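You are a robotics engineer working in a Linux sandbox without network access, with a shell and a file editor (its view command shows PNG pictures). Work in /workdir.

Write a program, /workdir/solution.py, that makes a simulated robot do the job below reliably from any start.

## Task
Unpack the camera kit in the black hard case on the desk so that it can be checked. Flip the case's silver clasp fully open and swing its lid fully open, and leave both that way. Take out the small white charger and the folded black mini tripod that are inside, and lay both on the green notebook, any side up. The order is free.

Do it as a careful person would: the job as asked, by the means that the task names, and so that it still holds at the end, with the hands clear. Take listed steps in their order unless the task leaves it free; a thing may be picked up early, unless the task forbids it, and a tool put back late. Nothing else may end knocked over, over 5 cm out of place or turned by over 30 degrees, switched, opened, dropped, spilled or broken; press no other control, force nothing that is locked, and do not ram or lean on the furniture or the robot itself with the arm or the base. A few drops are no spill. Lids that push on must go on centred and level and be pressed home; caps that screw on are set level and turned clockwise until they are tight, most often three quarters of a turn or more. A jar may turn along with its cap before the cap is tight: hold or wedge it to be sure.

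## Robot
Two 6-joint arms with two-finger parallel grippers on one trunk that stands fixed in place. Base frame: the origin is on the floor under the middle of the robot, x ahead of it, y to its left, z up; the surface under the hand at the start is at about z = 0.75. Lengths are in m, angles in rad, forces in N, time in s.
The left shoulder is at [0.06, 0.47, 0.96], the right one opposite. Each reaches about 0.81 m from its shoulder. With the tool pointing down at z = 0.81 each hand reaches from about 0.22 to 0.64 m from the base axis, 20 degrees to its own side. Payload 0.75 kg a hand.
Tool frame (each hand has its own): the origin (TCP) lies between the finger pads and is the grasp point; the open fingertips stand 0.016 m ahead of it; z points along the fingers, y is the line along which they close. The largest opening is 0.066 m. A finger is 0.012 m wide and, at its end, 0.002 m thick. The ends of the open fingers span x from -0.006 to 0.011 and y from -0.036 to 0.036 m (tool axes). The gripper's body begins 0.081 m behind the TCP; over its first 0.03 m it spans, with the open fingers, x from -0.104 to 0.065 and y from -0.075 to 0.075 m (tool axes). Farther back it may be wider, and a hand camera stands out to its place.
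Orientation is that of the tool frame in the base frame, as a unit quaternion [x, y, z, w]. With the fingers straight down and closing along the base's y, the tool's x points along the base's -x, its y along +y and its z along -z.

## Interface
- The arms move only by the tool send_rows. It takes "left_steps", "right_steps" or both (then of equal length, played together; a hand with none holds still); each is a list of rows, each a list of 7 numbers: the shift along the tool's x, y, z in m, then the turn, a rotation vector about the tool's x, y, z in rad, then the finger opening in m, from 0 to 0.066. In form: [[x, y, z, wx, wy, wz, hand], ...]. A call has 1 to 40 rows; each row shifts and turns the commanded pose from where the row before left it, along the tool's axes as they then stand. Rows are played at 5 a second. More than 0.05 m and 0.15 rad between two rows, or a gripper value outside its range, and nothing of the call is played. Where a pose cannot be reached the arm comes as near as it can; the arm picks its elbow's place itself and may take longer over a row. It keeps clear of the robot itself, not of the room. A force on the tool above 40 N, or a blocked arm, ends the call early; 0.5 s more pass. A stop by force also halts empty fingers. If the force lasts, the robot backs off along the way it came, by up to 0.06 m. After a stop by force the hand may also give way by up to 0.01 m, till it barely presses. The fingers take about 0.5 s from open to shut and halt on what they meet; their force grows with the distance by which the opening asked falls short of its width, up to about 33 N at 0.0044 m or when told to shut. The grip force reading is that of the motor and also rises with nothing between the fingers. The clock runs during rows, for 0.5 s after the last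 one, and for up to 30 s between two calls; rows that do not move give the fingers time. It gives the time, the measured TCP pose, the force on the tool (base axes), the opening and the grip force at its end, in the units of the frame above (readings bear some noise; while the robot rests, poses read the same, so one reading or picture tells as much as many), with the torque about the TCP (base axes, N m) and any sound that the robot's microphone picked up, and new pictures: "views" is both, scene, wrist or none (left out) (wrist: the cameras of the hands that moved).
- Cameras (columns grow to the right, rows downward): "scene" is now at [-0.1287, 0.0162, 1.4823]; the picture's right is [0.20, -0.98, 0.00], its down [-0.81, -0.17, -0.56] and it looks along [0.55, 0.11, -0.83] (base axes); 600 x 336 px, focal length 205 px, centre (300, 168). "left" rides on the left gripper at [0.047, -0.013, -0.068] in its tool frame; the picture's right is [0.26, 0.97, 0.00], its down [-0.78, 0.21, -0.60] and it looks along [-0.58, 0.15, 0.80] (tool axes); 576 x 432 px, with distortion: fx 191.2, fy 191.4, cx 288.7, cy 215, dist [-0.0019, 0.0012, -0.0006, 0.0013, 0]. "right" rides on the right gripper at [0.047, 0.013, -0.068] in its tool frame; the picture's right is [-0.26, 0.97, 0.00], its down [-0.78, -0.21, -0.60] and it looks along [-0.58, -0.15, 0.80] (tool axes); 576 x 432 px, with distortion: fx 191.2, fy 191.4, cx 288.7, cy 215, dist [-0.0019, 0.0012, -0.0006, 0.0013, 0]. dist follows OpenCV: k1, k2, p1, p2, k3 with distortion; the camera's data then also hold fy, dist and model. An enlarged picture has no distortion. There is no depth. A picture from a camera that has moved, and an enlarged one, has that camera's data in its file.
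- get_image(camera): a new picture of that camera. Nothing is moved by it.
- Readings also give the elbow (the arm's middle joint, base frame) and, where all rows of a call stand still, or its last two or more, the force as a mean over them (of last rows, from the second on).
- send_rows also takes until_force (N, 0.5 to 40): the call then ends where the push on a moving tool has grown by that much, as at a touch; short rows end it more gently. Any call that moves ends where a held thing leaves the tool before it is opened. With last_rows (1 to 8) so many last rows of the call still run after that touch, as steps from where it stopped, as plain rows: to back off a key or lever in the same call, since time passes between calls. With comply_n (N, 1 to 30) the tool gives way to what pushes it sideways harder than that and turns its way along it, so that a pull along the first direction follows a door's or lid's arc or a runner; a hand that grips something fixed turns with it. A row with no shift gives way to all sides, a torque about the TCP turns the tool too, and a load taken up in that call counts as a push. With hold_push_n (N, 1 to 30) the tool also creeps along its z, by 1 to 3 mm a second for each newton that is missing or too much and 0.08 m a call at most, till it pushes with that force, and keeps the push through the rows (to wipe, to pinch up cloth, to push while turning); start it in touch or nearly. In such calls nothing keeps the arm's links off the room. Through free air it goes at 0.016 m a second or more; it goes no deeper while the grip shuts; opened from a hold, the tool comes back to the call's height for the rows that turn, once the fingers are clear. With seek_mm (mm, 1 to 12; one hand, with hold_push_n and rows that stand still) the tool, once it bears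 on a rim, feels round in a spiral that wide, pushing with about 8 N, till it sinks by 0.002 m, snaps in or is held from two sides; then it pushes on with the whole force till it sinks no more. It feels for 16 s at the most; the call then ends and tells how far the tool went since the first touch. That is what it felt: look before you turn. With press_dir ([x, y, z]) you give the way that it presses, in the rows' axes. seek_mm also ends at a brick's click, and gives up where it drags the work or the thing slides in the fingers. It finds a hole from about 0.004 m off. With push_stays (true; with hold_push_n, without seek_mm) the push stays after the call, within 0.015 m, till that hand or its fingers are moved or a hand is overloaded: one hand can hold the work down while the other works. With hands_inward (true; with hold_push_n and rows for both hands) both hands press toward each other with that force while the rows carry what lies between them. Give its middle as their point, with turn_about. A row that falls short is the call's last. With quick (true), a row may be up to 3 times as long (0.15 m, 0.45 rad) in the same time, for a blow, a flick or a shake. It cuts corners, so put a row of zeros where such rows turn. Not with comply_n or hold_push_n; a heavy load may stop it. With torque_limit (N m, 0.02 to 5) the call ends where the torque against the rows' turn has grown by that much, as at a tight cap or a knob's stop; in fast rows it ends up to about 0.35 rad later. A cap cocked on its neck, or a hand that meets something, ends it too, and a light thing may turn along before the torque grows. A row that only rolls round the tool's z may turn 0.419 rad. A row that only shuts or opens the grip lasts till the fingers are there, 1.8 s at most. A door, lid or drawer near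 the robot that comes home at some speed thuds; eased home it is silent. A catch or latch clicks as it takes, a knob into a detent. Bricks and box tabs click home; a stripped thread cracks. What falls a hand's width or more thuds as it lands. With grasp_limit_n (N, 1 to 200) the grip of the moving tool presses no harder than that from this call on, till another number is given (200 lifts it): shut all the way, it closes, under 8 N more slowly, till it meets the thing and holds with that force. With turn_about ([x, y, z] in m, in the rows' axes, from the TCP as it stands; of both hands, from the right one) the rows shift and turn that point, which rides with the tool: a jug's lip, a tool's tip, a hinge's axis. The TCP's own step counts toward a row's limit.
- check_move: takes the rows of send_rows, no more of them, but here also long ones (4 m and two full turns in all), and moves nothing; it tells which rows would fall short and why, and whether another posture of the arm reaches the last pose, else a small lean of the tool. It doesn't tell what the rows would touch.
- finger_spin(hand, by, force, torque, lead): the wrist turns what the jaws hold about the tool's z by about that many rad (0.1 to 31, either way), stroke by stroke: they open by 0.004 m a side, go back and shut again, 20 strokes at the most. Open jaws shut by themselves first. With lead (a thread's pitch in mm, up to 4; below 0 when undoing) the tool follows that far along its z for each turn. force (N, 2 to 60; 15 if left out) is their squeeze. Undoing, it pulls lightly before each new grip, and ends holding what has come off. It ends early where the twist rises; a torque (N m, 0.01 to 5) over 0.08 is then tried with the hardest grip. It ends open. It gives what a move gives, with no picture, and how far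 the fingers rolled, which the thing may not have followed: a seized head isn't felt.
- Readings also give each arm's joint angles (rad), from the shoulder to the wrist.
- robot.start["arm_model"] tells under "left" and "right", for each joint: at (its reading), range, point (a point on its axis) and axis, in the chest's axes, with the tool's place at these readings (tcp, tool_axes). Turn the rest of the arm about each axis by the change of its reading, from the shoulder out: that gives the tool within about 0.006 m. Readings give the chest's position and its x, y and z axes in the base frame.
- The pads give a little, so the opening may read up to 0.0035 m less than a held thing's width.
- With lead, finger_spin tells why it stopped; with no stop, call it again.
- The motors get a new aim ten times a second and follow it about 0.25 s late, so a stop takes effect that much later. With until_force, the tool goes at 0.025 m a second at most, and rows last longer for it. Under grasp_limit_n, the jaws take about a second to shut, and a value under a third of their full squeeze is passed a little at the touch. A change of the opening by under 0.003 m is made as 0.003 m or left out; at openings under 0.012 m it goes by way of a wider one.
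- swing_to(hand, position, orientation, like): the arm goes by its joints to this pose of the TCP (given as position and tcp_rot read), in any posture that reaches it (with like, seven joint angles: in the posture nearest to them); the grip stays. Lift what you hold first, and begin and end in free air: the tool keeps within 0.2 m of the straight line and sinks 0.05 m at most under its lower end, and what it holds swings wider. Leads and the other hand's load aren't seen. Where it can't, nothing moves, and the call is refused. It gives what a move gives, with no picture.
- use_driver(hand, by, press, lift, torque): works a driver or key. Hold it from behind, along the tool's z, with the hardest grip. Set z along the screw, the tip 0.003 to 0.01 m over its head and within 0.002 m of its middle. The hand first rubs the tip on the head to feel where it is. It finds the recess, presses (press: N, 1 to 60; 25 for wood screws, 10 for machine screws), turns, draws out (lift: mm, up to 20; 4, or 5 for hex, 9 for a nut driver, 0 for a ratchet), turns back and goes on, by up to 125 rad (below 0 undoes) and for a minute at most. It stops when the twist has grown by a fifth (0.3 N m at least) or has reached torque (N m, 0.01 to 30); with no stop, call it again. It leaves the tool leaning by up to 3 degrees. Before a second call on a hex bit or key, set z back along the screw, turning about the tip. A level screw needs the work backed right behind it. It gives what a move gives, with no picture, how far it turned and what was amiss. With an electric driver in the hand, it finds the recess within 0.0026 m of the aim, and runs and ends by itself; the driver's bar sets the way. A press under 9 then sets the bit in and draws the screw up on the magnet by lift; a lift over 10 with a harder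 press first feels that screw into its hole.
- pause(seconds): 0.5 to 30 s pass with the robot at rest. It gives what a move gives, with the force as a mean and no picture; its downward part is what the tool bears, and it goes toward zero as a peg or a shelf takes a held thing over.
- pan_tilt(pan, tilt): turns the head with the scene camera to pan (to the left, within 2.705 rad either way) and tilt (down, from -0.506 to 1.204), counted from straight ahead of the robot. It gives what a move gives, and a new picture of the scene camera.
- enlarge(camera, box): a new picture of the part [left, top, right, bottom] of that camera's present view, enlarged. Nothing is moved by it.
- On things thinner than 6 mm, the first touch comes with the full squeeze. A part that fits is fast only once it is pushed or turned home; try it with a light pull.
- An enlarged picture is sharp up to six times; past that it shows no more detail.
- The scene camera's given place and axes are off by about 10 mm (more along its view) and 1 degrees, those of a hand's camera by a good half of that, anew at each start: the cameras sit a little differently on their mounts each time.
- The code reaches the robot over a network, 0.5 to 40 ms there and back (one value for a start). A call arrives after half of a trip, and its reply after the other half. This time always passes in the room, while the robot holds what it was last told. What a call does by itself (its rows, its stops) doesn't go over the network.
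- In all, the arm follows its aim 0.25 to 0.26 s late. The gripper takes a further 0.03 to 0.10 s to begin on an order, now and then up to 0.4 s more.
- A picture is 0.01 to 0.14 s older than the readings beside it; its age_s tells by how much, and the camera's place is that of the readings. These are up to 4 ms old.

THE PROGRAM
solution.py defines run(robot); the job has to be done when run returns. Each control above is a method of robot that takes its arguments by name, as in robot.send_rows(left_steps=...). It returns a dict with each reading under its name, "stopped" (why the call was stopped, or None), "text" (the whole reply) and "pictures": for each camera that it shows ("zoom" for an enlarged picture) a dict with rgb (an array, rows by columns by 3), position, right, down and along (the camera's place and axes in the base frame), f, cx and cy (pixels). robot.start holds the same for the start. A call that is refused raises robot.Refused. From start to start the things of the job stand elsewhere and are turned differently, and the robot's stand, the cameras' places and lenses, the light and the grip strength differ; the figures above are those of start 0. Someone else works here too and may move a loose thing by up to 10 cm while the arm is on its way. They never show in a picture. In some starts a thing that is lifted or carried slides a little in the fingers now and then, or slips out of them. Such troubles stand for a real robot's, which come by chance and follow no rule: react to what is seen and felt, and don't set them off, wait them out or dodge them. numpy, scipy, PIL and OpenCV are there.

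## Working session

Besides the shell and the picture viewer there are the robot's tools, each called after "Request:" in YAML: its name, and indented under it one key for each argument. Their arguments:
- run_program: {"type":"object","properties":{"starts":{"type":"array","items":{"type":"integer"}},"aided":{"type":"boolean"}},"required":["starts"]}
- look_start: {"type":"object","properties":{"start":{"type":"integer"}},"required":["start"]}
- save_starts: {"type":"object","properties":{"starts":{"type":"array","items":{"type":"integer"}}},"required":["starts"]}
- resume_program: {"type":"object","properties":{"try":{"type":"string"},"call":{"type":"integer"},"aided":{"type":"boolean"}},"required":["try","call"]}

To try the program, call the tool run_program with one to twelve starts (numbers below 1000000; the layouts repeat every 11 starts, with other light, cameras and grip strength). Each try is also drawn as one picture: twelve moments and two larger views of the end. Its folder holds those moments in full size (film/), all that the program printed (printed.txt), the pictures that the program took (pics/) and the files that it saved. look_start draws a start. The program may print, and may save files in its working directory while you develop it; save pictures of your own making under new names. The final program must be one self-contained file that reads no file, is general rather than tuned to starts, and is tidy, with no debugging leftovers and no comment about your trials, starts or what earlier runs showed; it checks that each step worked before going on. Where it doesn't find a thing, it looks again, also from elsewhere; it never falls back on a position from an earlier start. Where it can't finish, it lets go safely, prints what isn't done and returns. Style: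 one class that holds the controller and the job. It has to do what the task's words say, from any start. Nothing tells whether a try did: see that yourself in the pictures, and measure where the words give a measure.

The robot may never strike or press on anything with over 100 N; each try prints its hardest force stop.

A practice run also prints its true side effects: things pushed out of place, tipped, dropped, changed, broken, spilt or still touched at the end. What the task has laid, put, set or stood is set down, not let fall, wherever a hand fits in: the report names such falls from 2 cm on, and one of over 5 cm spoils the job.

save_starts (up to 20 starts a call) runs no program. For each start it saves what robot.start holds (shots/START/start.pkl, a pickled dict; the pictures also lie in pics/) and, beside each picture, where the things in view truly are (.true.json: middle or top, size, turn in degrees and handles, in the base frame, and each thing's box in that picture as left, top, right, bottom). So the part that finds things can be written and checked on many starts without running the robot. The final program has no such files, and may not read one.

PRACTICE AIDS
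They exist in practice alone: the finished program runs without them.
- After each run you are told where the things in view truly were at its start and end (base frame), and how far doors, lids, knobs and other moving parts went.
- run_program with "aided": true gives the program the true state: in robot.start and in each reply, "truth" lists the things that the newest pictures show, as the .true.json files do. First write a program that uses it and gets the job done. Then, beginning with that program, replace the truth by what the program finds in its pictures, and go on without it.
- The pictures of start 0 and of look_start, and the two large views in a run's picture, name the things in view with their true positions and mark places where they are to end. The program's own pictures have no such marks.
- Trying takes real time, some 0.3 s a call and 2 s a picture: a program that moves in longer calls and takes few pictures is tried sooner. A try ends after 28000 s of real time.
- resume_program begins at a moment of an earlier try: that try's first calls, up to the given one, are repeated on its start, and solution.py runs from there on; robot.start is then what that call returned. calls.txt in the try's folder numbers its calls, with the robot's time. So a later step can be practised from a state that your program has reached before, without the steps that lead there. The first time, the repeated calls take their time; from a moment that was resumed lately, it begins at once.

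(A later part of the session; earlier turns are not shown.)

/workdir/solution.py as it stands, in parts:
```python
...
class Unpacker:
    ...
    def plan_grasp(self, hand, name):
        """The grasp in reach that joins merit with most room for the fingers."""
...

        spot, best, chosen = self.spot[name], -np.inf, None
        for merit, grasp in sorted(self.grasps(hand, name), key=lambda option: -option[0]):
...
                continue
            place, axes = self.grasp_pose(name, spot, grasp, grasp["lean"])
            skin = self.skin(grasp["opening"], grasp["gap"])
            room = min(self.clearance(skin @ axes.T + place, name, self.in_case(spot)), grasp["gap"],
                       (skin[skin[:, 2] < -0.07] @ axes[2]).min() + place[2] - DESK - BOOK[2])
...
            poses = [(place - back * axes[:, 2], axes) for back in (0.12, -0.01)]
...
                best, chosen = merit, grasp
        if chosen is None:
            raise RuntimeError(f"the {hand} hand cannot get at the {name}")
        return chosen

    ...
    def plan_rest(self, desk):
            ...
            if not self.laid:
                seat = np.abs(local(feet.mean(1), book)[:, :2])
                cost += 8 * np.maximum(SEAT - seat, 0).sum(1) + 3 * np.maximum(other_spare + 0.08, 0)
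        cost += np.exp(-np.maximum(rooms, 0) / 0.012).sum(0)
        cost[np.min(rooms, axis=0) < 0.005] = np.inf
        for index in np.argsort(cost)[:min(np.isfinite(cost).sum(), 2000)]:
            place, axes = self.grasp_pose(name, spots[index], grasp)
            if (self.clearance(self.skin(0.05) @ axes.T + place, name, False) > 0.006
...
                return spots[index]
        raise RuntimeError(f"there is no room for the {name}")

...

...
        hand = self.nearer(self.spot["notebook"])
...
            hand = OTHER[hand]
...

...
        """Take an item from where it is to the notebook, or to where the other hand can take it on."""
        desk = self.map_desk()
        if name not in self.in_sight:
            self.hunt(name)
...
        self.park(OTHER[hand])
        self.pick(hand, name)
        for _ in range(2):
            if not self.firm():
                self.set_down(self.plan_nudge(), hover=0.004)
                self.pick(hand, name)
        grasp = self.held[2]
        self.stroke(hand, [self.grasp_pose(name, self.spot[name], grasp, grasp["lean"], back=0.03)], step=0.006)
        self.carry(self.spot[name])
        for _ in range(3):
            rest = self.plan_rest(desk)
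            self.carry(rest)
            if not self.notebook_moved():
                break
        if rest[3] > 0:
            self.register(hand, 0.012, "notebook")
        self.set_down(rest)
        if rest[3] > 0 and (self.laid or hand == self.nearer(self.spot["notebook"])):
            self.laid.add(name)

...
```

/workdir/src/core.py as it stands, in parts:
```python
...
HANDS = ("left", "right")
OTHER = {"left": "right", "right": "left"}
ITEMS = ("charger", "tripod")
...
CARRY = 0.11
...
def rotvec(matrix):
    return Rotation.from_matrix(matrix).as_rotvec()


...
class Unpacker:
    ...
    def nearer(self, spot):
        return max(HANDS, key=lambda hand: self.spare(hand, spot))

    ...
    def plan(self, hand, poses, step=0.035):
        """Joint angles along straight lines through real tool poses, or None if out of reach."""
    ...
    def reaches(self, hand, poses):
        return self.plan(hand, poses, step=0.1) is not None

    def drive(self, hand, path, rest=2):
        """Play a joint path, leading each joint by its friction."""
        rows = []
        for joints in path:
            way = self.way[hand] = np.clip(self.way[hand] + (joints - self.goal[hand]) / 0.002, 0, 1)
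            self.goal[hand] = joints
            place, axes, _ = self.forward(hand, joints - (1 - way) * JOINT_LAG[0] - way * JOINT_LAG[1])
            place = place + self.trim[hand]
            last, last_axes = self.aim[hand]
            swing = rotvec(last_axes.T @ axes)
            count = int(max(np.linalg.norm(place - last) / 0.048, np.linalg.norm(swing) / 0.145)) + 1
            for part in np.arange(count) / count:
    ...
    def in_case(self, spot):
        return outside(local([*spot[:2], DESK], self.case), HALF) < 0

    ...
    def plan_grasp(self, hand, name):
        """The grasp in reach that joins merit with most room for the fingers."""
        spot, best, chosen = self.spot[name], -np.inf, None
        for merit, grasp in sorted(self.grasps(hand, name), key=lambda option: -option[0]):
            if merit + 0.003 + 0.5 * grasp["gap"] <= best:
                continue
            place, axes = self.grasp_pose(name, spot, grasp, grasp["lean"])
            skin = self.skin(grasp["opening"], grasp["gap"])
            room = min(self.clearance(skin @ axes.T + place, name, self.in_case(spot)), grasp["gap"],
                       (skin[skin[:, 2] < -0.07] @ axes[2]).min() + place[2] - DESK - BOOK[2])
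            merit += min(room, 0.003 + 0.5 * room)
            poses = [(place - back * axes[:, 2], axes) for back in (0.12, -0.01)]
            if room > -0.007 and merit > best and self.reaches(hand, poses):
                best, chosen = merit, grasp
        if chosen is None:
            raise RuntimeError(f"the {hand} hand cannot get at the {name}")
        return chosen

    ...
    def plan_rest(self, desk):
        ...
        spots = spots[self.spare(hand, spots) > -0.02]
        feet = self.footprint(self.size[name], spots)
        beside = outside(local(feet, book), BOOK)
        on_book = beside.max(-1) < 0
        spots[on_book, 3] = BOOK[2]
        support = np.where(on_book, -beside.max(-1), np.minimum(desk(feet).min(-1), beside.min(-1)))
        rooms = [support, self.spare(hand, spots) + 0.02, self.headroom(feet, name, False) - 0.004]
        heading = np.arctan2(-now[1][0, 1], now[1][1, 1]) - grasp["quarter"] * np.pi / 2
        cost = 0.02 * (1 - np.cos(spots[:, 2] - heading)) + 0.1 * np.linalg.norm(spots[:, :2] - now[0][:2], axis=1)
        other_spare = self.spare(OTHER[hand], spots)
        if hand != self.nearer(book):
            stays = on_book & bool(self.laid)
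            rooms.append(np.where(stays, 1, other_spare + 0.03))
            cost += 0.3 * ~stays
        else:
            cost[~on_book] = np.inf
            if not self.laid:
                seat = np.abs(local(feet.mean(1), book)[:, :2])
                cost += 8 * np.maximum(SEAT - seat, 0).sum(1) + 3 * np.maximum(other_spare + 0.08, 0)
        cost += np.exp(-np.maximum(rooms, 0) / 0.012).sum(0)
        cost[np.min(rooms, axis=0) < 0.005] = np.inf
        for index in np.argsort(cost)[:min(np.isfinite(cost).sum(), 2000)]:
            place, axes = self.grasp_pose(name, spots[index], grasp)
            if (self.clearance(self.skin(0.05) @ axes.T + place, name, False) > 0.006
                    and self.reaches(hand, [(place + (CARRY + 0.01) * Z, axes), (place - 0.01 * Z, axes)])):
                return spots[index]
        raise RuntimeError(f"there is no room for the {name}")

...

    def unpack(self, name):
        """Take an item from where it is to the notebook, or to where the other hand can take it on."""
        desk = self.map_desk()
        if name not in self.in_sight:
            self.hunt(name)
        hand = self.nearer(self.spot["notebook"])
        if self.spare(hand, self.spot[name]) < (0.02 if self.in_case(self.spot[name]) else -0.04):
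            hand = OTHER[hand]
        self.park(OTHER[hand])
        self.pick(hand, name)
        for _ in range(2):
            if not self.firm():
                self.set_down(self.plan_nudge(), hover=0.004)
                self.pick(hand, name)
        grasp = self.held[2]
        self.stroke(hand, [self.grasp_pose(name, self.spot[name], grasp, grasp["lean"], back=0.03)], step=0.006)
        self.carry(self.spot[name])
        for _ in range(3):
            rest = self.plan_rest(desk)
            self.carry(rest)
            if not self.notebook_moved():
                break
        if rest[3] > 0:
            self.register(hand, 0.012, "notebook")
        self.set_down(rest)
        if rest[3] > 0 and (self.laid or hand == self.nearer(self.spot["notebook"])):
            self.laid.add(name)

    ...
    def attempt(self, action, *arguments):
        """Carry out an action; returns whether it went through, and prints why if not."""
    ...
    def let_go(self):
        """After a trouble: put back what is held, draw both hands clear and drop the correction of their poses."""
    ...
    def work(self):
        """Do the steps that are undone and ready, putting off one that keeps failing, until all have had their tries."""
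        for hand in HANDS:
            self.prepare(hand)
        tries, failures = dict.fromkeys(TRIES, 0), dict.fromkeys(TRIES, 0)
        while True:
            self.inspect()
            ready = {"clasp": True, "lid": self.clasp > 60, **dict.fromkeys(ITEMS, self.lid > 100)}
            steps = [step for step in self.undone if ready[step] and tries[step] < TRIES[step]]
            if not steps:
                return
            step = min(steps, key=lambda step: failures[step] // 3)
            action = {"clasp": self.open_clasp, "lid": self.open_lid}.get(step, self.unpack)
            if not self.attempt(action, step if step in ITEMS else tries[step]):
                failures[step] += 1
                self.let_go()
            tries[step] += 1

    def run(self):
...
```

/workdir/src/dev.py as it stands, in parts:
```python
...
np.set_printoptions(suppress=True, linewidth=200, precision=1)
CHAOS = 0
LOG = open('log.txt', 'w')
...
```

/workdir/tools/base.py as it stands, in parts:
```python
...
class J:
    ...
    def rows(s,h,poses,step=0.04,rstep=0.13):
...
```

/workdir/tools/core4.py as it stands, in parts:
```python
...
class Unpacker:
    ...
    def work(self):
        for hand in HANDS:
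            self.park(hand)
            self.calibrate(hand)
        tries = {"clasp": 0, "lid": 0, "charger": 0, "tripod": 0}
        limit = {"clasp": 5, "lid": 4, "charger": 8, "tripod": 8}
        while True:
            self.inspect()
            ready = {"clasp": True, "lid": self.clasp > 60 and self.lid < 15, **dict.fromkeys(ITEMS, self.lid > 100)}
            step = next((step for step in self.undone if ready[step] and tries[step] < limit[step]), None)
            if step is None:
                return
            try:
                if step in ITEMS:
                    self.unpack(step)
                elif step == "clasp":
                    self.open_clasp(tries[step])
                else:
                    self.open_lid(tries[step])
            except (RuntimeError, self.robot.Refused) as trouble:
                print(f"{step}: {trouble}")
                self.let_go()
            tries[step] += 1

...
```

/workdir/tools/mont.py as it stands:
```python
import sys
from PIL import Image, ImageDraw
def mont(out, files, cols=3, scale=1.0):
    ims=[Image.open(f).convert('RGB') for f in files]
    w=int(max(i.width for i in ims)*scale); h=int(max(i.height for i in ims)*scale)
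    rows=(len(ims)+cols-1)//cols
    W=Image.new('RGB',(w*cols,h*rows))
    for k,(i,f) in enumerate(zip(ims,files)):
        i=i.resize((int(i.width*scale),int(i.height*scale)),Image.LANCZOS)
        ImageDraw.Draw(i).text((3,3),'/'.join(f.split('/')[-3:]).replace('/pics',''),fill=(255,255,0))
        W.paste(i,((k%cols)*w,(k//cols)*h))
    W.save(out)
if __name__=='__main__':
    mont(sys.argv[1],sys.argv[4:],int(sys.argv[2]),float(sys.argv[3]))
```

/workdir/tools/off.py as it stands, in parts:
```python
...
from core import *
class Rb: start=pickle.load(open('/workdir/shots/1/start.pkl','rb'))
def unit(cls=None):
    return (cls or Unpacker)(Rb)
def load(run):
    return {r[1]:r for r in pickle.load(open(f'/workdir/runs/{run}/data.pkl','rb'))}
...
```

```bash
cd /workdir; python - <<'E'
p='src/core.py'; s=open(p).read()
def rep(a,b):
    global s
    assert s.count(a)==1,(s.count(a),a)
    s=s.replace(a,b)
rep('''        return self.plan(hand, poses, step=0.1) is not None
''','''        return self.plan(hand, poses, step=0.1) is not None

    def allows(self, hand, poses):
        """Whether real tool poses are in reach also by the robot's own check, which minds its body."""
        if not self.reaches(hand, poses):
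            return False
        rows, (place, axes) = [], self.aim[hand]
        for to_place, to_axes in poses:
            to_place, to_axes = to_place - self.shift[hand], self.twist[hand].T @ to_axes
            rows.append(np.r_[axes.T @ (to_place - place), rotvec(axes.T @ to_axes), self.grip[hand]].tolist())
            place, axes = to_place, to_axes
        return "fall short" not in self.robot.check_move(**{hand + "_steps": rows})["text"]
''')
rep('''            if merit + 0.003 + 0.5 * grasp["gap"] <= best:''','''            if merit + worth(grasp["gap"]) <= best:''')
rep('''        spot, best, chosen = self.spot[name], -np.inf, None
''','''        def worth(room):
            return min(room, 0.0045 + 0.25 * room)

        spot, best, chosen = self.spot[name], -np.inf, None
''')
rep('''            merit += min(room, 0.003 + 0.5 * room)
''','''            merit += worth(room)
''')
rep('''if room > -0.007 and merit > best and self.reaches(hand, poses):''','''if room > -0.007 and merit > best and self.allows(hand, poses):''')
rep('''        cost = 0.02 * (1 - np.cos(spots[:, 2] - heading)) + 0.1 * np.linalg.norm(spots[:, :2] - now[0][:2], axis=1)
''','''        cost = 0.02 * (1 - np.cos(spots[:, 2] - heading)) + 0.1 * np.linalg.norm(spots[:, :2] - now[0][:2], axis=1)
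        cost += 12 * np.maximum(0.03 - self.spare(hand, spots), 0)
''')
rep('''and self.reaches(hand, [(place + (CARRY + 0.01) * Z, axes), (place - 0.01 * Z, axes)])):''','''and self.allows(hand, [(place + (CARRY + 0.01) * Z, axes), (place - 0.01 * Z, axes)])):''')
rep('''    def unpack(self, name):
''','''    def unpack(self, name, failures):
''')
rep('''        hand = self.nearer(self.spot["notebook"])
        if self.spare(hand, self.spot[name]) < (0.02 if self.in_case(self.spot[name]) else -0.04):
            hand = OTHER[hand]
''','''        hand = self.choose_hand(name, failures)
''')
rep('''    def unpack(self, name, failures):
''','''    def choose_hand(self, name, failures):
        """The hand by the notebook, unless it is stretched at the item; after some failures, the other one."""
        hand = self.nearer(self.spot["notebook"])
        spare = {each: self.spare(each, self.spot[name]) for each in HANDS}
        if spare[hand] < min(0.02, spare[OTHER[hand]] - 0.05):
            hand = OTHER[hand]
        return OTHER[hand] if failures % 4 == 3 and spare[OTHER[hand]] > 0 else hand

    def unpack(self, name, failures):
''')
rep('''            action = {"clasp": self.open_clasp, "lid": self.open_lid}.get(step, self.unpack)
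            if not self.attempt(action, step if step in ITEMS else tries[step]):
                failures[step] += 1
                self.let_go()
            tries[step] += 1
''','''            if step in ITEMS:
                worked = self.attempt(self.unpack, step, failures[step])
            else:
                worked = self.attempt(self.open_clasp if step == "clasp" else self.open_lid, tries[step])
            tries[step], failures[step] = tries[step] + 1, 0 if worked else failures[step] + 1
            if not worked:
                self.let_go()
''')
open(p,'w').write(s)
p='tools/off.py'; s=open(p).read()
rep('''class Rb: start=pickle.load(open('/workdir/shots/1/start.pkl','rb'))''','''class Rb:
    start=pickle.load(open('/workdir/shots/1/start.pkl','rb'))
    check_move=staticmethod(lambda **k:{'text':''})''')
open(p,'w').write(s)
E
python /tmp/g1.py | cut -c1-200
```

```text
c0 {'quarter': 3.0, 'lean': 0.0, 'pitch': 8.0, 'slide': 0.0, 'bite': 0.002, 'gap': 0.012, 'opening': 0.066} clear 0.0134 nudge [-13.  17.   4.] 0 0.7s
c v1 0 {'quarter': 0.0, 'lean': 0.0, 'pitch': 8.0, 'slide': 0.01, 'bite': 0.01, 'gap': 0.015, 'opening': 0.054} clear 0.0168 nudge [-15.  11.   4.] 0 0.7s
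c v1 90 {'quarter': 2.0, 'lean': 21.0, 'pitch': 0.0, 'slide': 0.0, 'bite': 0.0083, 'gap': 0.004, 'opening': 0.032} clear 0.0005 nudge [-9. 11.  4.] 0 1.3s
c v2 0 {'quarter': 0.0, 'lean': 0.0, 'pitch': 8.0, 'slide': 0.01, 'bite': 0.01, 'gap': 0.015, 'opening': 0.054} clear 0.0173 nudge [-14. -10.   4.] 0 0.7s
c v2 90 {'quarter': 2.0, 'lean': 21.0, 'pitch': 0.0, 'slide': 0.0, 'bite': 0.01, 'gap': 0.004, 'opening': 0.032} clear 0.0014 nudge [-9.  2.  4.] 0 1.3s
corner {'quarter': 0.0, 'lean': -21.0, 'pitch': -8.0, 'slide': -0.01, 'bite': 0.0001, 'gap': 0.004, 'opening': 0.044} clear -0.0044 nudge [-2. 47.  4.] 0 1.4s
corner2 {'quarter': 0.0, 'lean': -24.0, 'pitch': 0.0, 'slide': 0.0, 'bite': -0.0009, 'gap': 0.004, 'opening': 0.044} clear -0.0011 nudge [ -6. -51.   4.] 0 1.5s
t0 {'quarter': 0.0, 'lean': 18.0, 'pitch': 0.0, 'slide': 0.0, 'bite': 0.0036, 'gap': 0.004, 'opening': 0.032} clear 0.0005 nudge [  0. -10.   4.] 0 1.2s
t wall {'quarter': 0.0, 'lean': 21.0, 'pitch': 0.0, 'slide': 0.0, 'bite': 0.0028, 'gap': 0.004, 'opening': 0.032} clear -0.0060 nudge [  0. -10.   4.] 0 1.4s
t diag {'quarter': 0.0, 'lean': 0.0, 'pitch': 0.0, 'slide': 0.0, 'bite': 0.0085, 'gap': 0.004, 'opening': 0.032} clear 0.0014 nudge [  1. -12.   4.] 30 0.7s
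t 20 {'quarter': 0.0, 'lean': 0.0, 'pitch': 30.0, 'slide': 0.03, 'bite': 0.0085, 'gap': 0.015, 'opening': 0.054} clear 0.0017 nudge [ -63. -175.    0.] 0 0.9s
t under {'quarter': 0.0, 'lean': -24.0, 'pitch': 0.0, 'slide': 0.03, 'bite': 0.002, 'gap': 0.004, 'opening': 0.032} clear -0.0022 nudge [  56. -158.    0.] 0 1.3s
c 0.01 -0.121 112 {'quarter': 2.0, 'lean': 0.0, 'pitch': 30.0, 'slide': -0.01, 'bite': 0.008, 'gap': 0.011, 'opening': 0.058} clear 0.0147 nudge [  21. -160.    0.] 0 0.8s
c 0 -0.114 0 {'quarter': 1.0, 'lean': 0.0, 'pitch': -16.0, 'slide': 0.0, 'bite': 0.002, 'gap': 0.007, 'opening': 0.056} clear 0.0085 nudge [  -0. -168.    0.] 0 0.8s
c 0.02 -0.114 0 {'quarter': 0.0, 'lean': -24.0, 'pitch': 0.0, 'slide': 0.01, 'bite': -0.0009, 'gap': 0.004, 'opening': 0.044} clear -0.0025 nudge [  52. -160.    0.] 0 1.1s
c 0.02 -0.117 90 {'quarter': 2.0, 'lean': 0.0, 'pitch': 30.0, 'slide': -0.01, 'bite': 0.008, 'gap': 0.004, 'opening': 0.044} clear 0.0033 nudge [  23. -171.    0.] 0 1.1s
c 0.03 -0.123 45 {'quarter': 3.0, 'lean': 0.0, 'pitch': 16.0, 'slide': 0.0, 'bite': 0.002, 'gap': 0.011, 'opening': 0.064} clear 0.0044 nudge [  49. -149.    0.] 0 0.8s
c -0.08 -0.17 110 {'quarter': 2.0, 'lean': 0.0, 'pitch': 0.0, 'slide': 0.0, 'bite': 0.008, 'gap': 0.015, 'opening': 0.066} clear 0.0173 nudge [ -80. -170.    0.] 0 0.6s
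```

```bash
cd /workdir; (cat src/core.py; sed 's/^CHAOS = 0/CHAOS = 4/' src/dev.py) > solution.py; python -c "import ast;ast.parse(open('solution.py').read())"
```

```text
(no output)
```

Request:
run_program:
  starts: [40,41,42,45,48,50]
  aided: true

```text
start 40: the program ran to its end; ended at 1567 s after 888 calls; force stops 2, the hardest at 40 N; side effects: tripod on the floor; tripod was dropped, not set down; folded mini tripod was let fall 75 cm into its place; picture: runs/024_start40/film.png
truly, at the start (base frame, m): hard case clasp middle [0.36, -0.003, 0.826], turned to 0.0 degrees (shut 0.0, open 100.0); hard case lid middle [0.36, 0.099, 0.849], turned to -0.0 degrees (shut 0.0, open 115.0); notebook middle [0.318, -0.336, 0.756], turned -144.0 degrees; hard case middle [0.36, 0.096, 0.789], turned 0.0 degrees
truly, at the end (base frame, m): hard case clasp middle [0.365, -0.006, 0.808], turned to 100.0 degrees (shut 0.0, open 100.0); hard case lid middle [0.377, 0.261, 0.909], turned to 115.0 degrees (shut 0.0, open 115.0); plug charger middle [0.267, -0.32, 0.775], turned -60.0 degrees; notebook middle [0.318, -0.336, 0.756], turned -144.0 degrees
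truly, parts that move: hard case clasp turns from 0 (shut) to 100 (open) degrees: 0 at the start, 0 to 100 on the way, 100 at the end; hard case lid turns from 0 (shut) to 115 (open) degrees: -0 at the start, -0 to 115 on the way, 115 at the end; cable drawer slides from 0 (shut) to 312 (open) mm: 0 at the start, 0 to 0 on the way, 0 at the end; pencil drawer slides from 0 (shut) to 312 (open) mm: 0 at the start, 0 to 0 on the way, 0 at the end; front tripod leg turns from 0 (shut) to 55 (open) degrees: -0 at the start, -0 to -0 on the way, -0 at the end; rear tripod leg turns from 0 (shut) to 55 (open) degrees: -0 at the start, -0 to -0 on the way, -0 at the end; lower tripod leg turns from 0 (shut) to 55 (open) degrees: -0 at the start, -0 to -0 on the way, 0 at the end; top desk drawer slides from 0 (shut) to 343 (open) mm: 0 at the start, 0 to 0 on the way, 0 at the end
unpack: chaos drop
unpack: chaos drop
unpack: chaos drop
unpack: chaos drop
unpack: the left hand was stopped: stopped in row 4 (left hand): the force on the tool passed its limit at 40 N (the readings are from after the stop); the commanded pose is now the measured one
unpack: the tripod is not to be seen
unpack: the charger has moved
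unpack: the tripod is not to be seen
unpack: the tripod is not to be seen
unpack: the tripod is not to be seen
unpack: the tripod is not to be seen
unpack: the tripod is not to be seen
unpack: the tripod is not to be seen
unpack: the left hand was stopped: stopped in row 10 (left hand): the force on the tool passed its limit at 40 N (the readings are from after the stop); the commanded pose is now the measured one
not done: tripod

start 41: the program ran to its end; ended at 1484 s after 766 calls; force stops 0; side effects: tripod is still touched; tripod leg2 is still touched; tripod leg3 is still touched; tripod was dropped, not set down; folded mini tripod was let fall 70 cm into its place; picture: runs/024_start41/film.png
truly, at the start (base frame, m): hard case clasp middle [0.36, -0.003, 0.826], turned to 0.0 degrees (shut 0.0, open 100.0); hard case lid middle [0.36, 0.099, 0.849], turned to -0.0 degrees (shut 0.0, open 115.0); notebook middle [0.344, -0.303, 0.756], turned 131.0 degrees; hard case middle [0.36, 0.096, 0.789], turned 0.0 degrees
truly, at the end (base frame, m): hard case clasp middle [0.364, -0.007, 0.808], turned to 100.0 degrees (shut 0.0, open 100.0); hard case lid middle [0.361, 0.26, 0.909], turned to 115.0 degrees (shut 0.0, open 115.0); plug charger middle [0.397, -0.298, 0.775], turned -134.0 degrees; notebook middle [0.344, -0.303, 0.756], turned 131.0 degrees; folded mini tripod middle [0.144, -0.056, 0.153], turned 26.0 degrees
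truly, parts that move: hard case clasp turns from 0 (shut) to 100 (open) degrees: 0 at the start, 0 to 100 on the way, 100 at the end; hard case lid turns from 0 (shut) to 115 (open) degrees: -0 at the start, -0 to 115 on the way, 115 at the end; cable drawer slides from 0 (shut) to 312 (open) mm: 0 at the start, 0 to 0 on the way, 0 at the end; pencil drawer slides from 0 (shut) to 312 (open) mm: 0 at the start, 0 to 0 on the way, 0 at the end; front tripod leg turns from 0 (shut) to 55 (open) degrees: -0 at the start, -0 to -0 on the way, -0 at the end; lower tripod leg turns from 0 (shut) to 55 (open) degrees: -0 at the start, -0 to 0.1 on the way, 0 at the end; rear tripod leg turns from 0 (shut) to 55 (open) degrees: -0 at the start, -0 to -0 on the way, -0 at the end; top desk drawer slides from 0 (shut) to 343 (open) mm: 0 at the start, 0 to 0 on the way, 0 at the end
unpack: chaos drop
unpack: the tripod is not to be seen
unpack: the tripod is not to be seen
unpack: the tripod is not to be seen
unpack: the tripod is not to be seen
unpack: the tripod is not to be seen
unpack: the tripod is not to be seen
unpack: the tripod is not to be seen
unpack: the tripod is not to be seen
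not done: tripod

start 42: the program ran to its end; ended at 892 s after 734 calls; force stops 0; side effects: charger on the floor; charger was dropped, not set down; picture: runs/024_start42/film.png
truly, at the start (base frame, m): hard case clasp middle [0.36, -0.003, 0.826], turned to 0.0 degrees (shut 0.0, open 100.0); hard case lid middle [0.36, 0.099, 0.849], turned to -0.0 degrees (shut 0.0, open 115.0); notebook middle [0.3, -0.221, 0.756], turned -22.0 degrees; hard case middle [0.36, 0.096, 0.789], turned 0.0 degrees
truly, at the end (base frame, m): hard case clasp middle [0.364, -0.009, 0.808], turned to 100.0 degrees (shut 0.0, open 100.0); hard case lid middle [0.361, 0.258, 0.909], turned to 115.0 degrees (shut 0.0, open 115.0); notebook middle [0.298, -0.218, 0.756], turned -21.0 degrees; folded mini tripod middle [0.253, -0.21, 0.782], turned -120.0 degrees; rear tripod leg middle [0.28, -0.16, 0.783], turned to -0.0 degrees (shut 0.0, open 55.0); lower tripod leg middle [0.286, -0.164, 0.771], turned to 0.0 degrees (shut 0.0, open 55.0); front tripod leg middle [0.274, -0.157, 0.771], turned to 0.0 degrees (shut 0.0, open 55.0)
truly, parts that move: hard case clasp turns from 0 (shut) to 100 (open) degrees: 0 at the start, 0 to 100 on the way, 100 at the end; hard case lid turns from 0 (shut) to 115 (open) degrees: -0 at the start, -0 to 115 on the way, 115 at the end; cable drawer slides from 0 (shut) to 312 (open) mm: 0 at the start, 0 to 0 on the way, -0 at the end; pencil drawer slides from 0 (shut) to 312 (open) mm: 0 at the start, 0 to 0 on the way, 0 at the end; front tripod leg turns from 0 (shut) to 55 (open) degrees: -0 at the start, -0 to -0 on the way, 0 at the end; rear tripod leg turns from 0 (shut) to 55 (open) degrees: -0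 at the start, -0 to -0 on the way, -0 at the end; lower tripod leg turns from 0 (shut) to 55 (open) degrees: -0 at the start, -0 to -0 on the way, 0 at the end
unpack: chaos drop
unpack: chaos drop
unpack: the charger is not to be seen
unpack: chaos drop
unpack: the charger is not between the fingers
unpack: the fingers missed the charger
unpack: the fingers missed the charger
unpack: the fingers missed the charger
unpack: the fingers missed the charger
unpack: the charger is not between the fingers
unpack: the charger is not between the fingers
not done: charger

start 45: the program ran to its end; ended at 1313 s after 1115 calls; force stops 0; side effects: none; picture: runs/024_start45/film.png
truly, at the start (base frame, m): hard case clasp middle [0.36, 0.047, 0.826], turned to 0.0 degrees (shut 0.0, open 100.0); hard case lid middle [0.36, 0.149, 0.849], turned to -0.0 degrees (shut 0.0, open 115.0); notebook middle [0.326, -0.221, 0.756], turned 159.0 degrees; hard case middle [0.36, 0.146, 0.789], turned 0.0 degrees
truly, at the end (base frame, m): hard case clasp middle [0.348, 0.072, 0.808], turned to 100.0 degrees (shut 0.0, open 100.0); hard case lid middle [0.389, 0.336, 0.909], turned to 115.0 degrees (shut 0.0, open 115.0); plug charger middle [0.271, -0.263, 0.775], turned -106.0 degrees; notebook middle [0.326, -0.221, 0.756], turned 159.0 degrees; folded mini tripod middle [0.359, -0.19, 0.775], turned 75.0 degrees; lower tripod leg middle [0.342, -0.245, 0.783], turned to 0.1 degrees (shut 0.0, open 55.0); front tripod leg middle [0.331, -0.242, 0.774], turned to 0.0 degrees (shut 0.0, open 55.0); rear tripod leg middle [0.344, -0.245, 0.77], turned to -0.0 degrees (shut 0.0, open 55.0); hard case middle [0.364, 0.179, 0.789], turned -9.0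 degrees
truly, parts that move: hard case clasp turns from 0 (shut) to 100 (open) degrees: 0 at the start, 0 to 100 on the way, 100 at the end; hard case lid turns from 0 (shut) to 115 (open) degrees: -0 at the start, -0 to 115 on the way, 115 at the end; cable drawer slides from 0 (shut) to 312 (open) mm: 0 at the start, 0 to 0 on the way, 0 at the end; pencil drawer slides from 0 (shut) to 312 (open) mm: 0 at the start, 0 to 0 on the way, 0 at the end; front tripod leg turns from 0 (shut) to 55 (open) degrees: -0 at the start, -0 to 0.5 on the way, 0 at the end; rear tripod leg turns from 0 (shut) to 55 (open) degrees: -0 at the start, -0 to 1.5 on the way, -0 at the end; lower tripod leg turns from 0 (shut) to 55 (open) degrees: -0 at the start, -0 to 0.8 on the way, 0.1 at the end
open_lid: the lid did not come up
open_lid: the lid did not come up
open_lid: the lid did not come up
open_lid: the lid did not come up
unpack: chaos drop
unpack: chaos drop
unpack: the charger has moved
unpack: chaos drop
unpack: the right hand was stopped: stopped in row 4 (right hand): the held thing left the tool; the commanded pose is now the measured one
unpack: chaos drop
unpack: the right hand was stopped: stopped in row 8 (right hand): the held thing left the tool; the commanded pose is now the measured one
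unpack: the right hand was stopped: stopped in row 5 (right hand): the held thing left the tool; the commanded pose is now the measured one
not done: clasp

start 48: the program ran to its end; ended at 786 s after 674 calls; force stops 0; side effects: none; picture: runs/024_start48/film.png
truly, at the start (base frame, m): hard case clasp middle [0.36, 0.047, 0.826], turned to 0.0 degrees (shut 0.0, open 100.0); hard case lid middle [0.36, 0.149, 0.849], turned to -0.0 degrees (shut 0.0, open 115.0); notebook middle [0.36, -0.249, 0.756], turned -139.0 degrees; hard case middle [0.36, 0.146, 0.789], turned 0.0 degrees
truly, at the end (base frame, m): hard case clasp middle [0.361, 0.039, 0.808], turned to 100.0 degrees (shut 0.0, open 100.0); hard case lid middle [0.359, 0.306, 0.909], turned to 115.0 degrees (shut 0.0, open 115.0); plug charger middle [0.349, -0.197, 0.775], turned -45.0 degrees; notebook middle [0.36, -0.249, 0.756], turned -139.0 degrees; folded mini tripod middle [0.369, -0.303, 0.777], turned -44.0 degrees; lower tripod leg middle [0.331, -0.26, 0.783], turned to -0.0 degrees (shut 0.0, open 55.0); rear tripod leg middle [0.327, -0.264, 0.77], turned to -0.0 degrees (shut 0.0, open 55.0); front tripod leg middle [0.337, -0.254, 0.772], turned to 0.0 degrees (shut 0.0, open 55.0); hard case middle [0.36, 0.147, 0.789], turned 0.0 degrees
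truly, parts that move: hard case clasp turns from 0 (shut) to 100 (open) degrees: 0 at the start, 0 to 100 on the way, 100 at the end; hard case lid turns from 0 (shut) to 115 (open) degrees: -0 at the start, -0 to 115 on the way, 115 at the end; cable drawer slides from 0 (shut) to 312 (open) mm: 0 at the start, 0 to 0 on the way, 0 at the end; pencil drawer slides from 0 (shut) to 312 (open) mm: 0 at the start, 0 to 0 on the way, 0 at the end; front tripod leg turns from 0 (shut) to 55 (open) degrees: -0 at the start, -0 to 2.4 on the way, 0 at the end; rear tripod leg turns from 0 (shut) to 55 (open) degrees: -0 at the start, -0 to 1.1 on the way, -0 at the end; lower tripod leg turns from 0 (shut) to 55 (open) degrees: -0 at the start, -0 to 0.3 on the way, -0 at the end
unpack: chaos drop
unpack: chaos drop
unpack: chaos drop
unpack: chaos drop
unpack: the tripod is not between the fingers
unpack: the tripod is not between the fingers
unpack: the tripod is not between the fingers
unpack: the tripod is not between the fingers
done

start 50: the program ran to its end; ended at 456 s after 389 calls; force stops 0; side effects: none; picture: runs/024_start50/film.png
truly, at the start (base frame, m): hard case clasp middle [0.36, 0.047, 0.826], turned to 0.0 degrees (shut 0.0, open 100.0); hard case lid middle [0.36, 0.149, 0.849], turned to -0.0 degrees (shut 0.0, open 115.0); notebook middle [0.305, -0.18, 0.756], turned -169.0 degrees; hard case middle [0.36, 0.146, 0.789], turned 0.0 degrees
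truly, at the end (base frame, m): hard case clasp middle [0.363, 0.041, 0.808], turned to 100.0 degrees (shut 0.0, open 100.0); hard case lid middle [0.376, 0.308, 0.909], turned to 115.0 degrees (shut 0.0, open 115.0); plug charger middle [0.274, -0.236, 0.775], turned -75.0 degrees; notebook middle [0.3, -0.181, 0.756], turned -170.0 degrees; folded mini tripod middle [0.296, -0.127, 0.775], turned 107.0 degrees; front tripod leg middle [0.323, -0.178, 0.783], turned to -0.0 degrees (shut 0.0, open 55.0); rear tripod leg middle [0.31, -0.182, 0.778], turned to -0.0 degrees (shut 0.0, open 55.0); lower tripod leg middle [0.321, -0.179, 0.769], turned to -0.0 degrees (shut 0.0, open 55.0); hard case middle [0.368, 0.149, 0.789], turned -3.0 degrees
truly, parts that move: hard case clasp turns from 0 (shut) to 100 (open) degrees: 0 at the start, 0 to 100 on the way, 100 at the end; hard case lid turns from 0 (shut) to 115 (open) degrees: -0 at the start, -0 to 115 on the way, 115 at the end; cable drawer slides from 0 (shut) to 312 (open) mm: 0 at the start, 0 to 0 on the way, 0 at the end; pencil drawer slides from 0 (shut) to 312 (open) mm: 0 at the start, 0 to 0 on the way, 0 at the end; front tripod leg turns from 0 (shut) to 55 (open) degrees: -0 at the start, -0 to -0 on the way, -0 at the end; rear tripod leg turns from 0 (shut) to 55 (open) degrees: -0 at the start, -0 to -0 on the way, -0 at the end; lower tripod leg turns from 0 (shut) to 55 (open) degrees: -0 at the start, -0 to 0.1 on the way, -0 at the end
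unpack: chaos drop
done
```

```bash
cd /workdir; grep -n "" runs/024_start45/log.txt | sed -n '1,110p' | grep -v "shift\|notice" | cut -c1-210
```

```text
1:  v001 calibrate x [ 6.  -4.6 -2.8] sd [0.3 0.2 0.6] share 0.96
2:  v002 calibrate x [-8.8 -6.8 -5.6] sd [0.3 0.4 1.1] share 0.69
3:  v003 track_case x [-15.2  -4.3  -5.7 -14.2   8.6] sd [ 0.6  0.5 10.3  3.1 99.4] share 0.77
4:  v004 track_case x [ -1.   -1.5   2.7 -23.3  -0. ] sd [ 0.3  0.4  5.1  2.2 25. ] share 0.69
6:inspect ['clasp', 'lid', 'charger', 'tripod'] case [368.8 169.2  -0.2   0. ] lid 0.0 clasp 0 {}
7:## inspect t 6.6 [('e clasp', 0.0, [0.36, 0.047, 0.826], None, None), ('ase lid', -0.0, [0.36, 0.149, 0.849], None, None), ('otebook', None, [0.326, -0.221, 0.756], 159.0, 0), ('rd case', None, [0.36, 0.146, 
8:   move sight right err [-0.4  0.4  2.1] F [10.5, 12.0, 2.1] open 0.066 q [1.3 0.9 0.7] 
9:  v006 register x [ 12.   18.  -11.6  -3.8  -6.2  33.5] sd [ 1.1  1.1  1.4  7.4 10.2  7.1] share 0.82
11:   move sight right err [ 0.6 -0.2  1. ] F [-2.2, -1.0, 4.9] open 0.066 q [1.3 0.9 0.7] 
12:  v007 register x [-0.7  1.1 -0.  -0.2 -1.6  0.1] sd [1.2 1.  1.5 6.8 9.3 5.9] share 0.67
14:   move open_clasp right err [0.1 0.7 0.7] F [7.0, 8.8, -1.3] open 0.0 q [1.3 0.8 0.7] 
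15:   stroke open_clasp right err [-0.5 -0.5 -7.9] F [13.3, 17.4, -5.1] open 0.0 q [1.4 0.7 0.6] 
16:   stroke open_clasp right err [-0.6 -0.2 -9. ] F [-1.3, -0.8, -9.6] open 0.0 q [1.4 0.8 0.7] 
17:   move sight right err [-0.5 -0.8 -2. ] F [0.8, 2.0, -8.0] open 0.066 q [1.4 0.9 0.8] 
18:  v008 register x [ 0.2 -0.4 -0.3 -1.7  0.4  0.9] sd [0.9 1.4 1.4 6.8 7.6 3.9] share 0.84
20:   move sight right err [0.4 0.5 4.6] F [8.8, 11.4, 2.6] open 0.066 q [1.3 0.9 0.7] 
21:  v009 register x [-0.1  0.3  0.6  0.2 -0.3 -1.2] sd [1.1 1.1 1.5 7.1 8.5 5.5] share 0.66
23:   move press_clasp right err [0.1 0.3 1.2] F [-3.0, -3.7, -5.4] open 0.0 q [1.3 0.8 0.8] 
24:   stroke press_clasp right err [-1.2  1.5  3.2] F [3.1, 4.4, 5.5] open 0.0 q [1.4 0.7 0.6] 
25:   stroke leave_clasp right err [1.1 2.7 0.7] F [12.2, 16.6, -4.2] open 0.0 q [1.4 0.8 0.7] 
26:   stroke park right err [4.2 4.2 5.8] F [-1.4, 2.3, -9.3] open 0.0 q [1.6 1.3 0.6] 
27:  v010 track_case x [ -0.    0.8   1.4 -18.1   9.3] sd [ 0.5  0.5  9.8  3.  99.3] share 0.80
28:  v011 track_case x [ -0.1  -1.   -2.8 -24.   -0.1] sd [ 0.2  0.4  5.   2.1 25. ] share 0.66
30:inspect ['clasp', 'lid', 'charger', 'tripod'] case [368.6 169.   -0.2   0. ] lid 0.0 clasp 0 {}
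31:## inspect t 56.1 [('e clasp', 0.0, [0.36, 0.047, 0.826], None, None), ('ase lid', -0.0, [0.36, 0.149, 0.849], None, None), ('otebook', None, [0.326, -0.221, 0.756], 159.0, 0), ('rd case', None, [0.36, 0.146
32:   move sight right err [-0.4  0.2  3.2] F [-1.4, -3.6, -4.2] open 0.066 q [1.4 0.9 0.8] 
33:  v013 register x [-0.3 -0.6 -0.5 -0.9 -0.3 -1. ] sd [0.9 1.3 1.4 6.7 7.2 3.7] share 0.76
35:   move sight right err [-1.   0.3  1.1] F [-11.9, -14.0, -0.6] open 0.066 q [1.3 0.9 0.7] 
36:  v014 register x [-0.1  0.9  0.3 -0.1 -0.2  0.2] sd [0.9 0.8 1.4 6.5 8.2 5.3] share 0.65
38:   move open_clasp right err [-0.9  0.5  1.2] F [-2.5, -2.9, -5.8] open 0.0 q [1.3 0.8 0.8] 
39:   stroke open_clasp right err [ 0.4  0.4 -3. ] F [13.1, 17.7, -4.6] open 0.0 q [1.4 0.7 0.7] 
40:   stroke open_clasp right err [ 1.9  1.3 -4.6] F [-1.3, -0.6, -8.9] open 0.0 q [1.4 0.8 0.7] 
41:   move sight right err [ 0.9 -0.8  0.3] F [13.8, 16.5, -0.5] open 0.066 q [1.4 0.9 0.8] 
42:  v015 register x [ 0.1 -0.2 -0.2 -1.1 -0.  -1.4] sd [0.9 1.3 1.3 6.5 7.3 4.4] share 0.83
44:   move sight right err [0.7 0.1 1. ] F [0.2, 2.2, -6.2] open 0.066 q [1.3 0.9 0.7] 
45:  v016 register x [0.1 0.4 0.6 1.6 0.6 0.8] sd [1.1 1.1 1.4 6.5 8.1 5.4] share 0.62
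47:   move press_clasp right err [1.2 1.1 2.9] F [7.7, 9.1, -0.7] open 0.0 q [1.3 0.8 0.8] 
48:   stroke press_clasp right err [-1.4  1.1  1.4] F [2.2, 3.1, 5.4] open 0.0 q [1.4 0.7 0.6] 
49:   stroke leave_clasp right err [-0.8  2.2 -1.8] F [11.6, 16.1, -5.2] open 0.0 q [1.4 0.8 0.7] 
50:   stroke park right err [0.5 1.  5.9] F [-0.2, 1.2, -8.7] open 0.0 q [1.6 1.3 0.6] 
51:  v017 track_case x [  0.3   1.1  -1.8 -16.8   9.7] sd [ 0.5  0.5 10.   3.1 99.3] share 0.84
52:  v018 track_case x [ -0.1  -0.5  -0.2 -20.1   0.3] sd [ 0.3  0.4  5.6  2.1 25. ] share 0.70
54:inspect ['clasp', 'lid', 'charger', 'tripod'] case [368.9 169.6  -0.4   0. ] lid 0.0 clasp 0 {}
55:## inspect t 103.7 [('e clasp', 0.0, [0.36, 0.047, 0.826], None, None), ('ase lid', -0.0, [0.36, 0.149, 0.849], None, None), ('otebook', None, [0.326, -0.221, 0.756], 159.0, 0), ('rd case', None, [0.36, 0.14
56:   move sight right err [-1.6 -0.4  2.4] F [-4.8, -6.2, -4.2] open 0.066 q [1.4 0.9 0.8] 
57:  v020 register x [-0.  -0.6 -0.5 -0.7 -1.3 -0.8] sd [0.9 1.3 1.4 6.8 7.2 3.6] share 0.69
59:   move sight right err [ 0.7 -0.6 -2.4] F [-1.8, -0.3, -7.0] open 0.066 q [1.3 0.9 0.7] 
60:  v021 register x [-0.3  0.9  0.4  1.9 -0.1 -0. ] sd [1.  1.  1.4 6.5 8.3 5.3] share 0.63
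62:   move open_clasp right err [-0.5  0.3 -0.6] F [13.9, 16.8, -1.7] open 0.0 q [1.3 0.8 0.8] 
63:   stroke open_clasp right err [-0.6 -0.5 -3.8] F [13.7, 17.7, -4.5] open 0.0 q [1.4 0.7 0.6] 
64:   stroke open_clasp right err [-0.4 -1.1 -4.4] F [-1.2, -0.7, -8.6] open 0.0 q [1.4 0.8 0.7] 
65:   move sight right err [ 0.8  0.3 -1.7] F [7.8, 10.9, -4.5] open 0.066 q [1.4 0.9 0.8] 
66:  v022 register x [ 0.4 -0.4 -0.3 -1.2  1.  -1.1] sd [0.9 1.3 1.3 6.4 7.3 4.3] share 0.82
68:   move sight right err [-0.3 -0.4  1.6] F [-14.3, -13.9, -0.3] open 0.066 q [1.3 0.9 0.7] 
69:  v023 register x [-0.2  0.4  0.2 -1.1 -0.6 -0.2] sd [1.  0.9 1.4 6.4 8.1 5.4] share 0.65
71:   move press_clasp right err [-0.6  0.2  0.1] F [-3.2, -4.4, -7.1] open 0.0 q [1.3 0.8 0.8] 
72:   stroke press_clasp right err [-0.2  0.4  4.6] F [2.2, 3.8, 6.1] open 0.0 q [1.4 0.7 0.6] 
73:   stroke leave_clasp right err [0.5 3.5 1.5] F [11.9, 16.1, -4.6] open 0.0 q [1.4 0.8 0.7] 
74:   stroke park right err [ 1.4  2.9 10.1] F [0.0, 1.8, -9.3] open 0.0 q [1.6 1.3 0.7] 
75:  v024 track_case x [  0.4   0.7   2.1 -15.7   9.3] sd [ 0.6  0.5 10.   3.1 99.4] share 0.85
76:  v025 track_case x [ -0.4  -0.9  -0.1 -21.5   0.2] sd [ 0.2  0.4  5.5  2.2 25. ] share 0.68
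78:inspect ['clasp', 'lid', 'charger', 'tripod'] case [368.8 169.5  -0.2   0. ] lid 0.0 clasp 0 {}
79:## inspect t 152.2 [('e clasp', 0.0, [0.36, 0.047, 0.826], None, None), ('ase lid', -0.0, [0.36, 0.149, 0.849], None, None), ('otebook', None, [0.326, -0.221, 0.756], 159.0, 0), ('rd case', None, [0.36, 0.14
80:   move sight right err [-1.1 -0.1  1.1] F [-3.9, -3.6, -7.4] open 0.066 q [1.4 0.9 0.8] 
81:  v027 register x [ 0.3  0.1 -0.3 -0.6  0.3  2. ] sd [0.9 1.2 1.3 6.6 7.3 3.4] share 0.80
83:   move sight right err [1.1 0.7 4.4] F [6.7, 9.7, 1.9] open 0.066 q [1.3 0.9 0.7] 
84:  v028 register x [ 0.3  0.6  0.3 -0.3 -0.9  0.3] sd [1.1 1.  1.5 6.7 8.3 5.3] share 0.64
86:   move open_clasp right err [ 0.4  0.1 -0.8] F [12.3, 14.7, -4.7] open 0.0 q [1.3 0.8 0.7] 
87:   stroke open_clasp right err [-2.1 -0.9 -0.8] F [12.7, 18.1, -5.4] open 0.0 q [1.4 0.7 0.6] 
88:   stroke open_clasp right err [-0.9 -0.7 -1.9] F [-1.3, -0.2, -9.3] open 0.0 q [1.4 0.8 0.7] 
89:   move sight right err [1.  0.5 0.8] F [11.2, 15.6, -4.1] open 0.066 q [1.4 0.9 0.8] 
90:  v029 register x [-0.3 -1.7 -0.1  2.7  1.2 -2.1] sd [0.9 1.5 1.3 6.8 7.3 4. ] share 0.85
92:   move sight right err [ 1.  -0.2  2.6] F [10.4, 12.7, 0.5] open 0.066 q [1.3 0.9 0.7] 
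93:  v030 register x [-0.3  0.7  0.1 -1.9 -0.2  1. ] sd [1.1 1.  1.5 6.7 8.2 5.4] share 0.64
95:   move press_clasp right err [-0.8 -0.   0.3] F [-4.5, -3.7, -7.1] open 0.0 q [1.3 0.8 0.7] 
96:   stroke press_clasp right err [0.2 1.9 2.3] F [3.1, 4.8, 5.7] open 0.0 q [1.4 0.7 0.6] 
97:   stroke leave_clasp right err [1.5 2.1 0.9] F [12.3, 15.8, -5.4] open 0.0 q [1.4 0.8 0.7] 
98:   stroke park right err [3.  3.1 8.8] F [1.5, 0.5, -8.8] open 0.0 q [1.6 1.3 0.6] 
99:  v031 track_case x [  0.    0.5  -2.2 -18.1   8.8] sd [ 0.5  0.6  9.3  3.3 99.3] share 0.82
100:  v032 track_case x [ -0.2  -0.8   1.9 -22.9   0.1] sd [ 0.3  0.4  5.2  2.1 25. ] share 0.67
102:inspect ['clasp', 'lid', 'charger', 'tripod'] case [368.7 169.2  -0.3   0. ] lid 0.0 clasp 0 {}
103:## inspect t 201.4 [('e clasp', 0.0, [0.36, 0.047, 0.826], None, None), ('ase lid', -0.0, [0.36, 0.149, 0.849], None, None), ('otebook', None, [0.326, -0.221, 0.756], 159.0, 0), ('rd case', None, [0.36, 0.1
104:   move sight right err [-0.5 -0.6  1.9] F [-1.1, -3.2, -4.3] open 0.0659 q [1.4 0.9 0.8] 
105:  v034 register x [ 0.6 -0.4 -0.4 -0.9 -0.6  0.7] sd [0.9 1.3 1.3 6.6 7.2 4. ] share 0.82
107:   move sight right err [-0.3 -0.4  1. ] F [-4.5, -3.2, -5.9] open 0.0659 q [1.4 0.9 0.7] 
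108:  v035 register x [-0.2  0.6  0.   0.4  0.1  0.4] sd [1.  0.9 1.4 6.3 8.1 5.2] share 0.63
110:   move open_clasp right err [1.4 0.4 2.7] F [-5.5, -7.0, -5.1] open 0.0 q [1.3 0.8 0.8] 
```

```bash
cd /workdir; d=runs/024_start45; python tools/mont.py viz/m.png 2 1 $d/v001.jpg $d/v002.jpg $d/v006.jpg $d/v007.jpg; grep -h calibrate runs/01[3-8]_*/log.txt runs/02[0-4]_*/log.txt | awk '{$1="";print}' | sort -u | sed 's/calibrate x//; s/sd.*share//' | tr -s ' ' | tr '\n' ';' | cut -c1-2800
```

```text
 [ 0.3 -4.5 8.7] 0.79; [ 0.8 5.4 -2.5] 0.94; [ 0.9 5.3 -2.4] 0.95; [ 1. 2.9 -1.1] 0.90; [ 1.1 3. -1.5] 0.90; [ 1.6 -6.5 -14.1] 0.94; [ 10. 2.9 -12.6] 0.92; [ 2.3 -5.4 5.9] 0.96; [ 2.3 1.9 -4.5] 0.99; [ 3. -4.7 0.1] 0.94; [ 3.1 -4.6 0.1] 0.94; [ 3.1 -4.8 0.2] 0.95; [ 4.1 -1.5 1.1] 0.99; [ 4.2 2.3 -2. ] 0.98; [ 4.3 -4.9 9.1] 0.93; [ 4.3 -5. 8.8] 0.92; [ 4.5 2. -6.7] 0.95; [ 4.5 2.4 -2.7] 0.98; [ 4.6 1.8 -7.2] 0.96; [ 4.9 -3.7 -6.7] 0.97; [ 6. -4.6 -2.8] 0.96; [ 6.8 -0.7 -8.9] 0.97; [ 6.8 -1.1 4.3] 0.98; [ 6.9 -0.6 -8.9] 0.97; [ 6.9 -0.7 -9.5] 0.97; [ 7. -0.7 -9.5] 0.97; [ 8.8 -3.7 -11. ] 0.91; [ 9.2 4.5 -1.8] 0.93; [ 9.3 4.5 -2.2] 0.92; [-0.1 -3. -5.7] 0.87; [-0.1 -3.1 -6.4] 0.94; [-0.1 1.1 -3.3] 1.00; [-0.2 1.1 -2.7] 1.00; [-0.3 -4.1 1.9] 0.97; [-0.3 0.5 -5.9] 0.99; [-0.3 1.1 -2.6] 1.00; [-0.4 2.5 -2.9] 0.99; [-0.5 -1.9 -0.7] 0.99; [-0.5 -4.8 5.4] 0.90; [-0.5 0.4 -5.9] 0.99; [-0.6 -1.9 -0.3] 0.99; [-0.8 6.3 1.7] 0.92; [-0.9 -2.6 -5.7] 0.97; [-0.9 6.3 1.8] 0.92; [-1. 6.3 2.1] 0.92; [-1.1 3.4 4. ] 0.63; [-1.4 1. 4. ] 0.93; [-1.5 -4.1 3.2] 0.73; [-1.8 -2. 6.8] 0.99; [-12.2 -6. 10.9] 0.81; [-2. -2.1 6.8] 0.99; [-2.4 3.2 4.8] 0.93; [-2.4 3.5 6.8] 0.91; [-2.4 3.5 7. ] 0.91; [-2.8 -1.4 1.3] 0.93; [-2.8 1.6 7.1] 0.99; [-3. 1.6 7.4] 0.98; [-3.2 -1.7 6.6] 1.00; [-3.2 -2.4 3.2] 0.93; [-3.3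 -0.6 1.7] 0.99; [-3.3 -1.6 7. ] 1.00; [-3.4 5.8 3.5] 0.96; [-3.5 5.8 3.5] 0.96; [-3.6 3.5 -0.3] 0.72; [-3.6 3.5 -0.5] 0.72; [-3.7 2.7 -2.8] 0.72; [-3.7 3.5 -0.2] 0.75; [-3.8 0.4 -7.8] 0.84; [-3.8 2.8 -2.2] 0.71; [-3.9 0.5 -7.8] 0.85; [-5.2 2.6 4.1] 0.94; [-5.3 2.6 4.6] 0.94; [-5.5 1.9 -1.4] 0.87; [-5.7 -3.7 0. ] 0.83; [-5.9 2.5 0.4] 0.61; [-6.3 5.1 -5.1] 0.85; [-6.4 5. -5.4] 0.84; [-8.1 -2.3 3.5] 0.93; [-8.2 -2.2 3.3] 0.93; [-8.2 1.7 5. ] 0.82; [-8.2 1.8 4.8] 0.82; [-8.8 -6.8 -5.6] 0.69; [1.9 1.7 1.4] 0.98; [2.1 3.8 1.9] 0.90; [2.1 3.9 1.8] 0.90; [4.3 4.2 1.7] 0.97; [4.9 3.3 0.2] 0.93; [5.4 4.3 6.6] 0.75; [5.4 4.3 7.2] 0.80;
```

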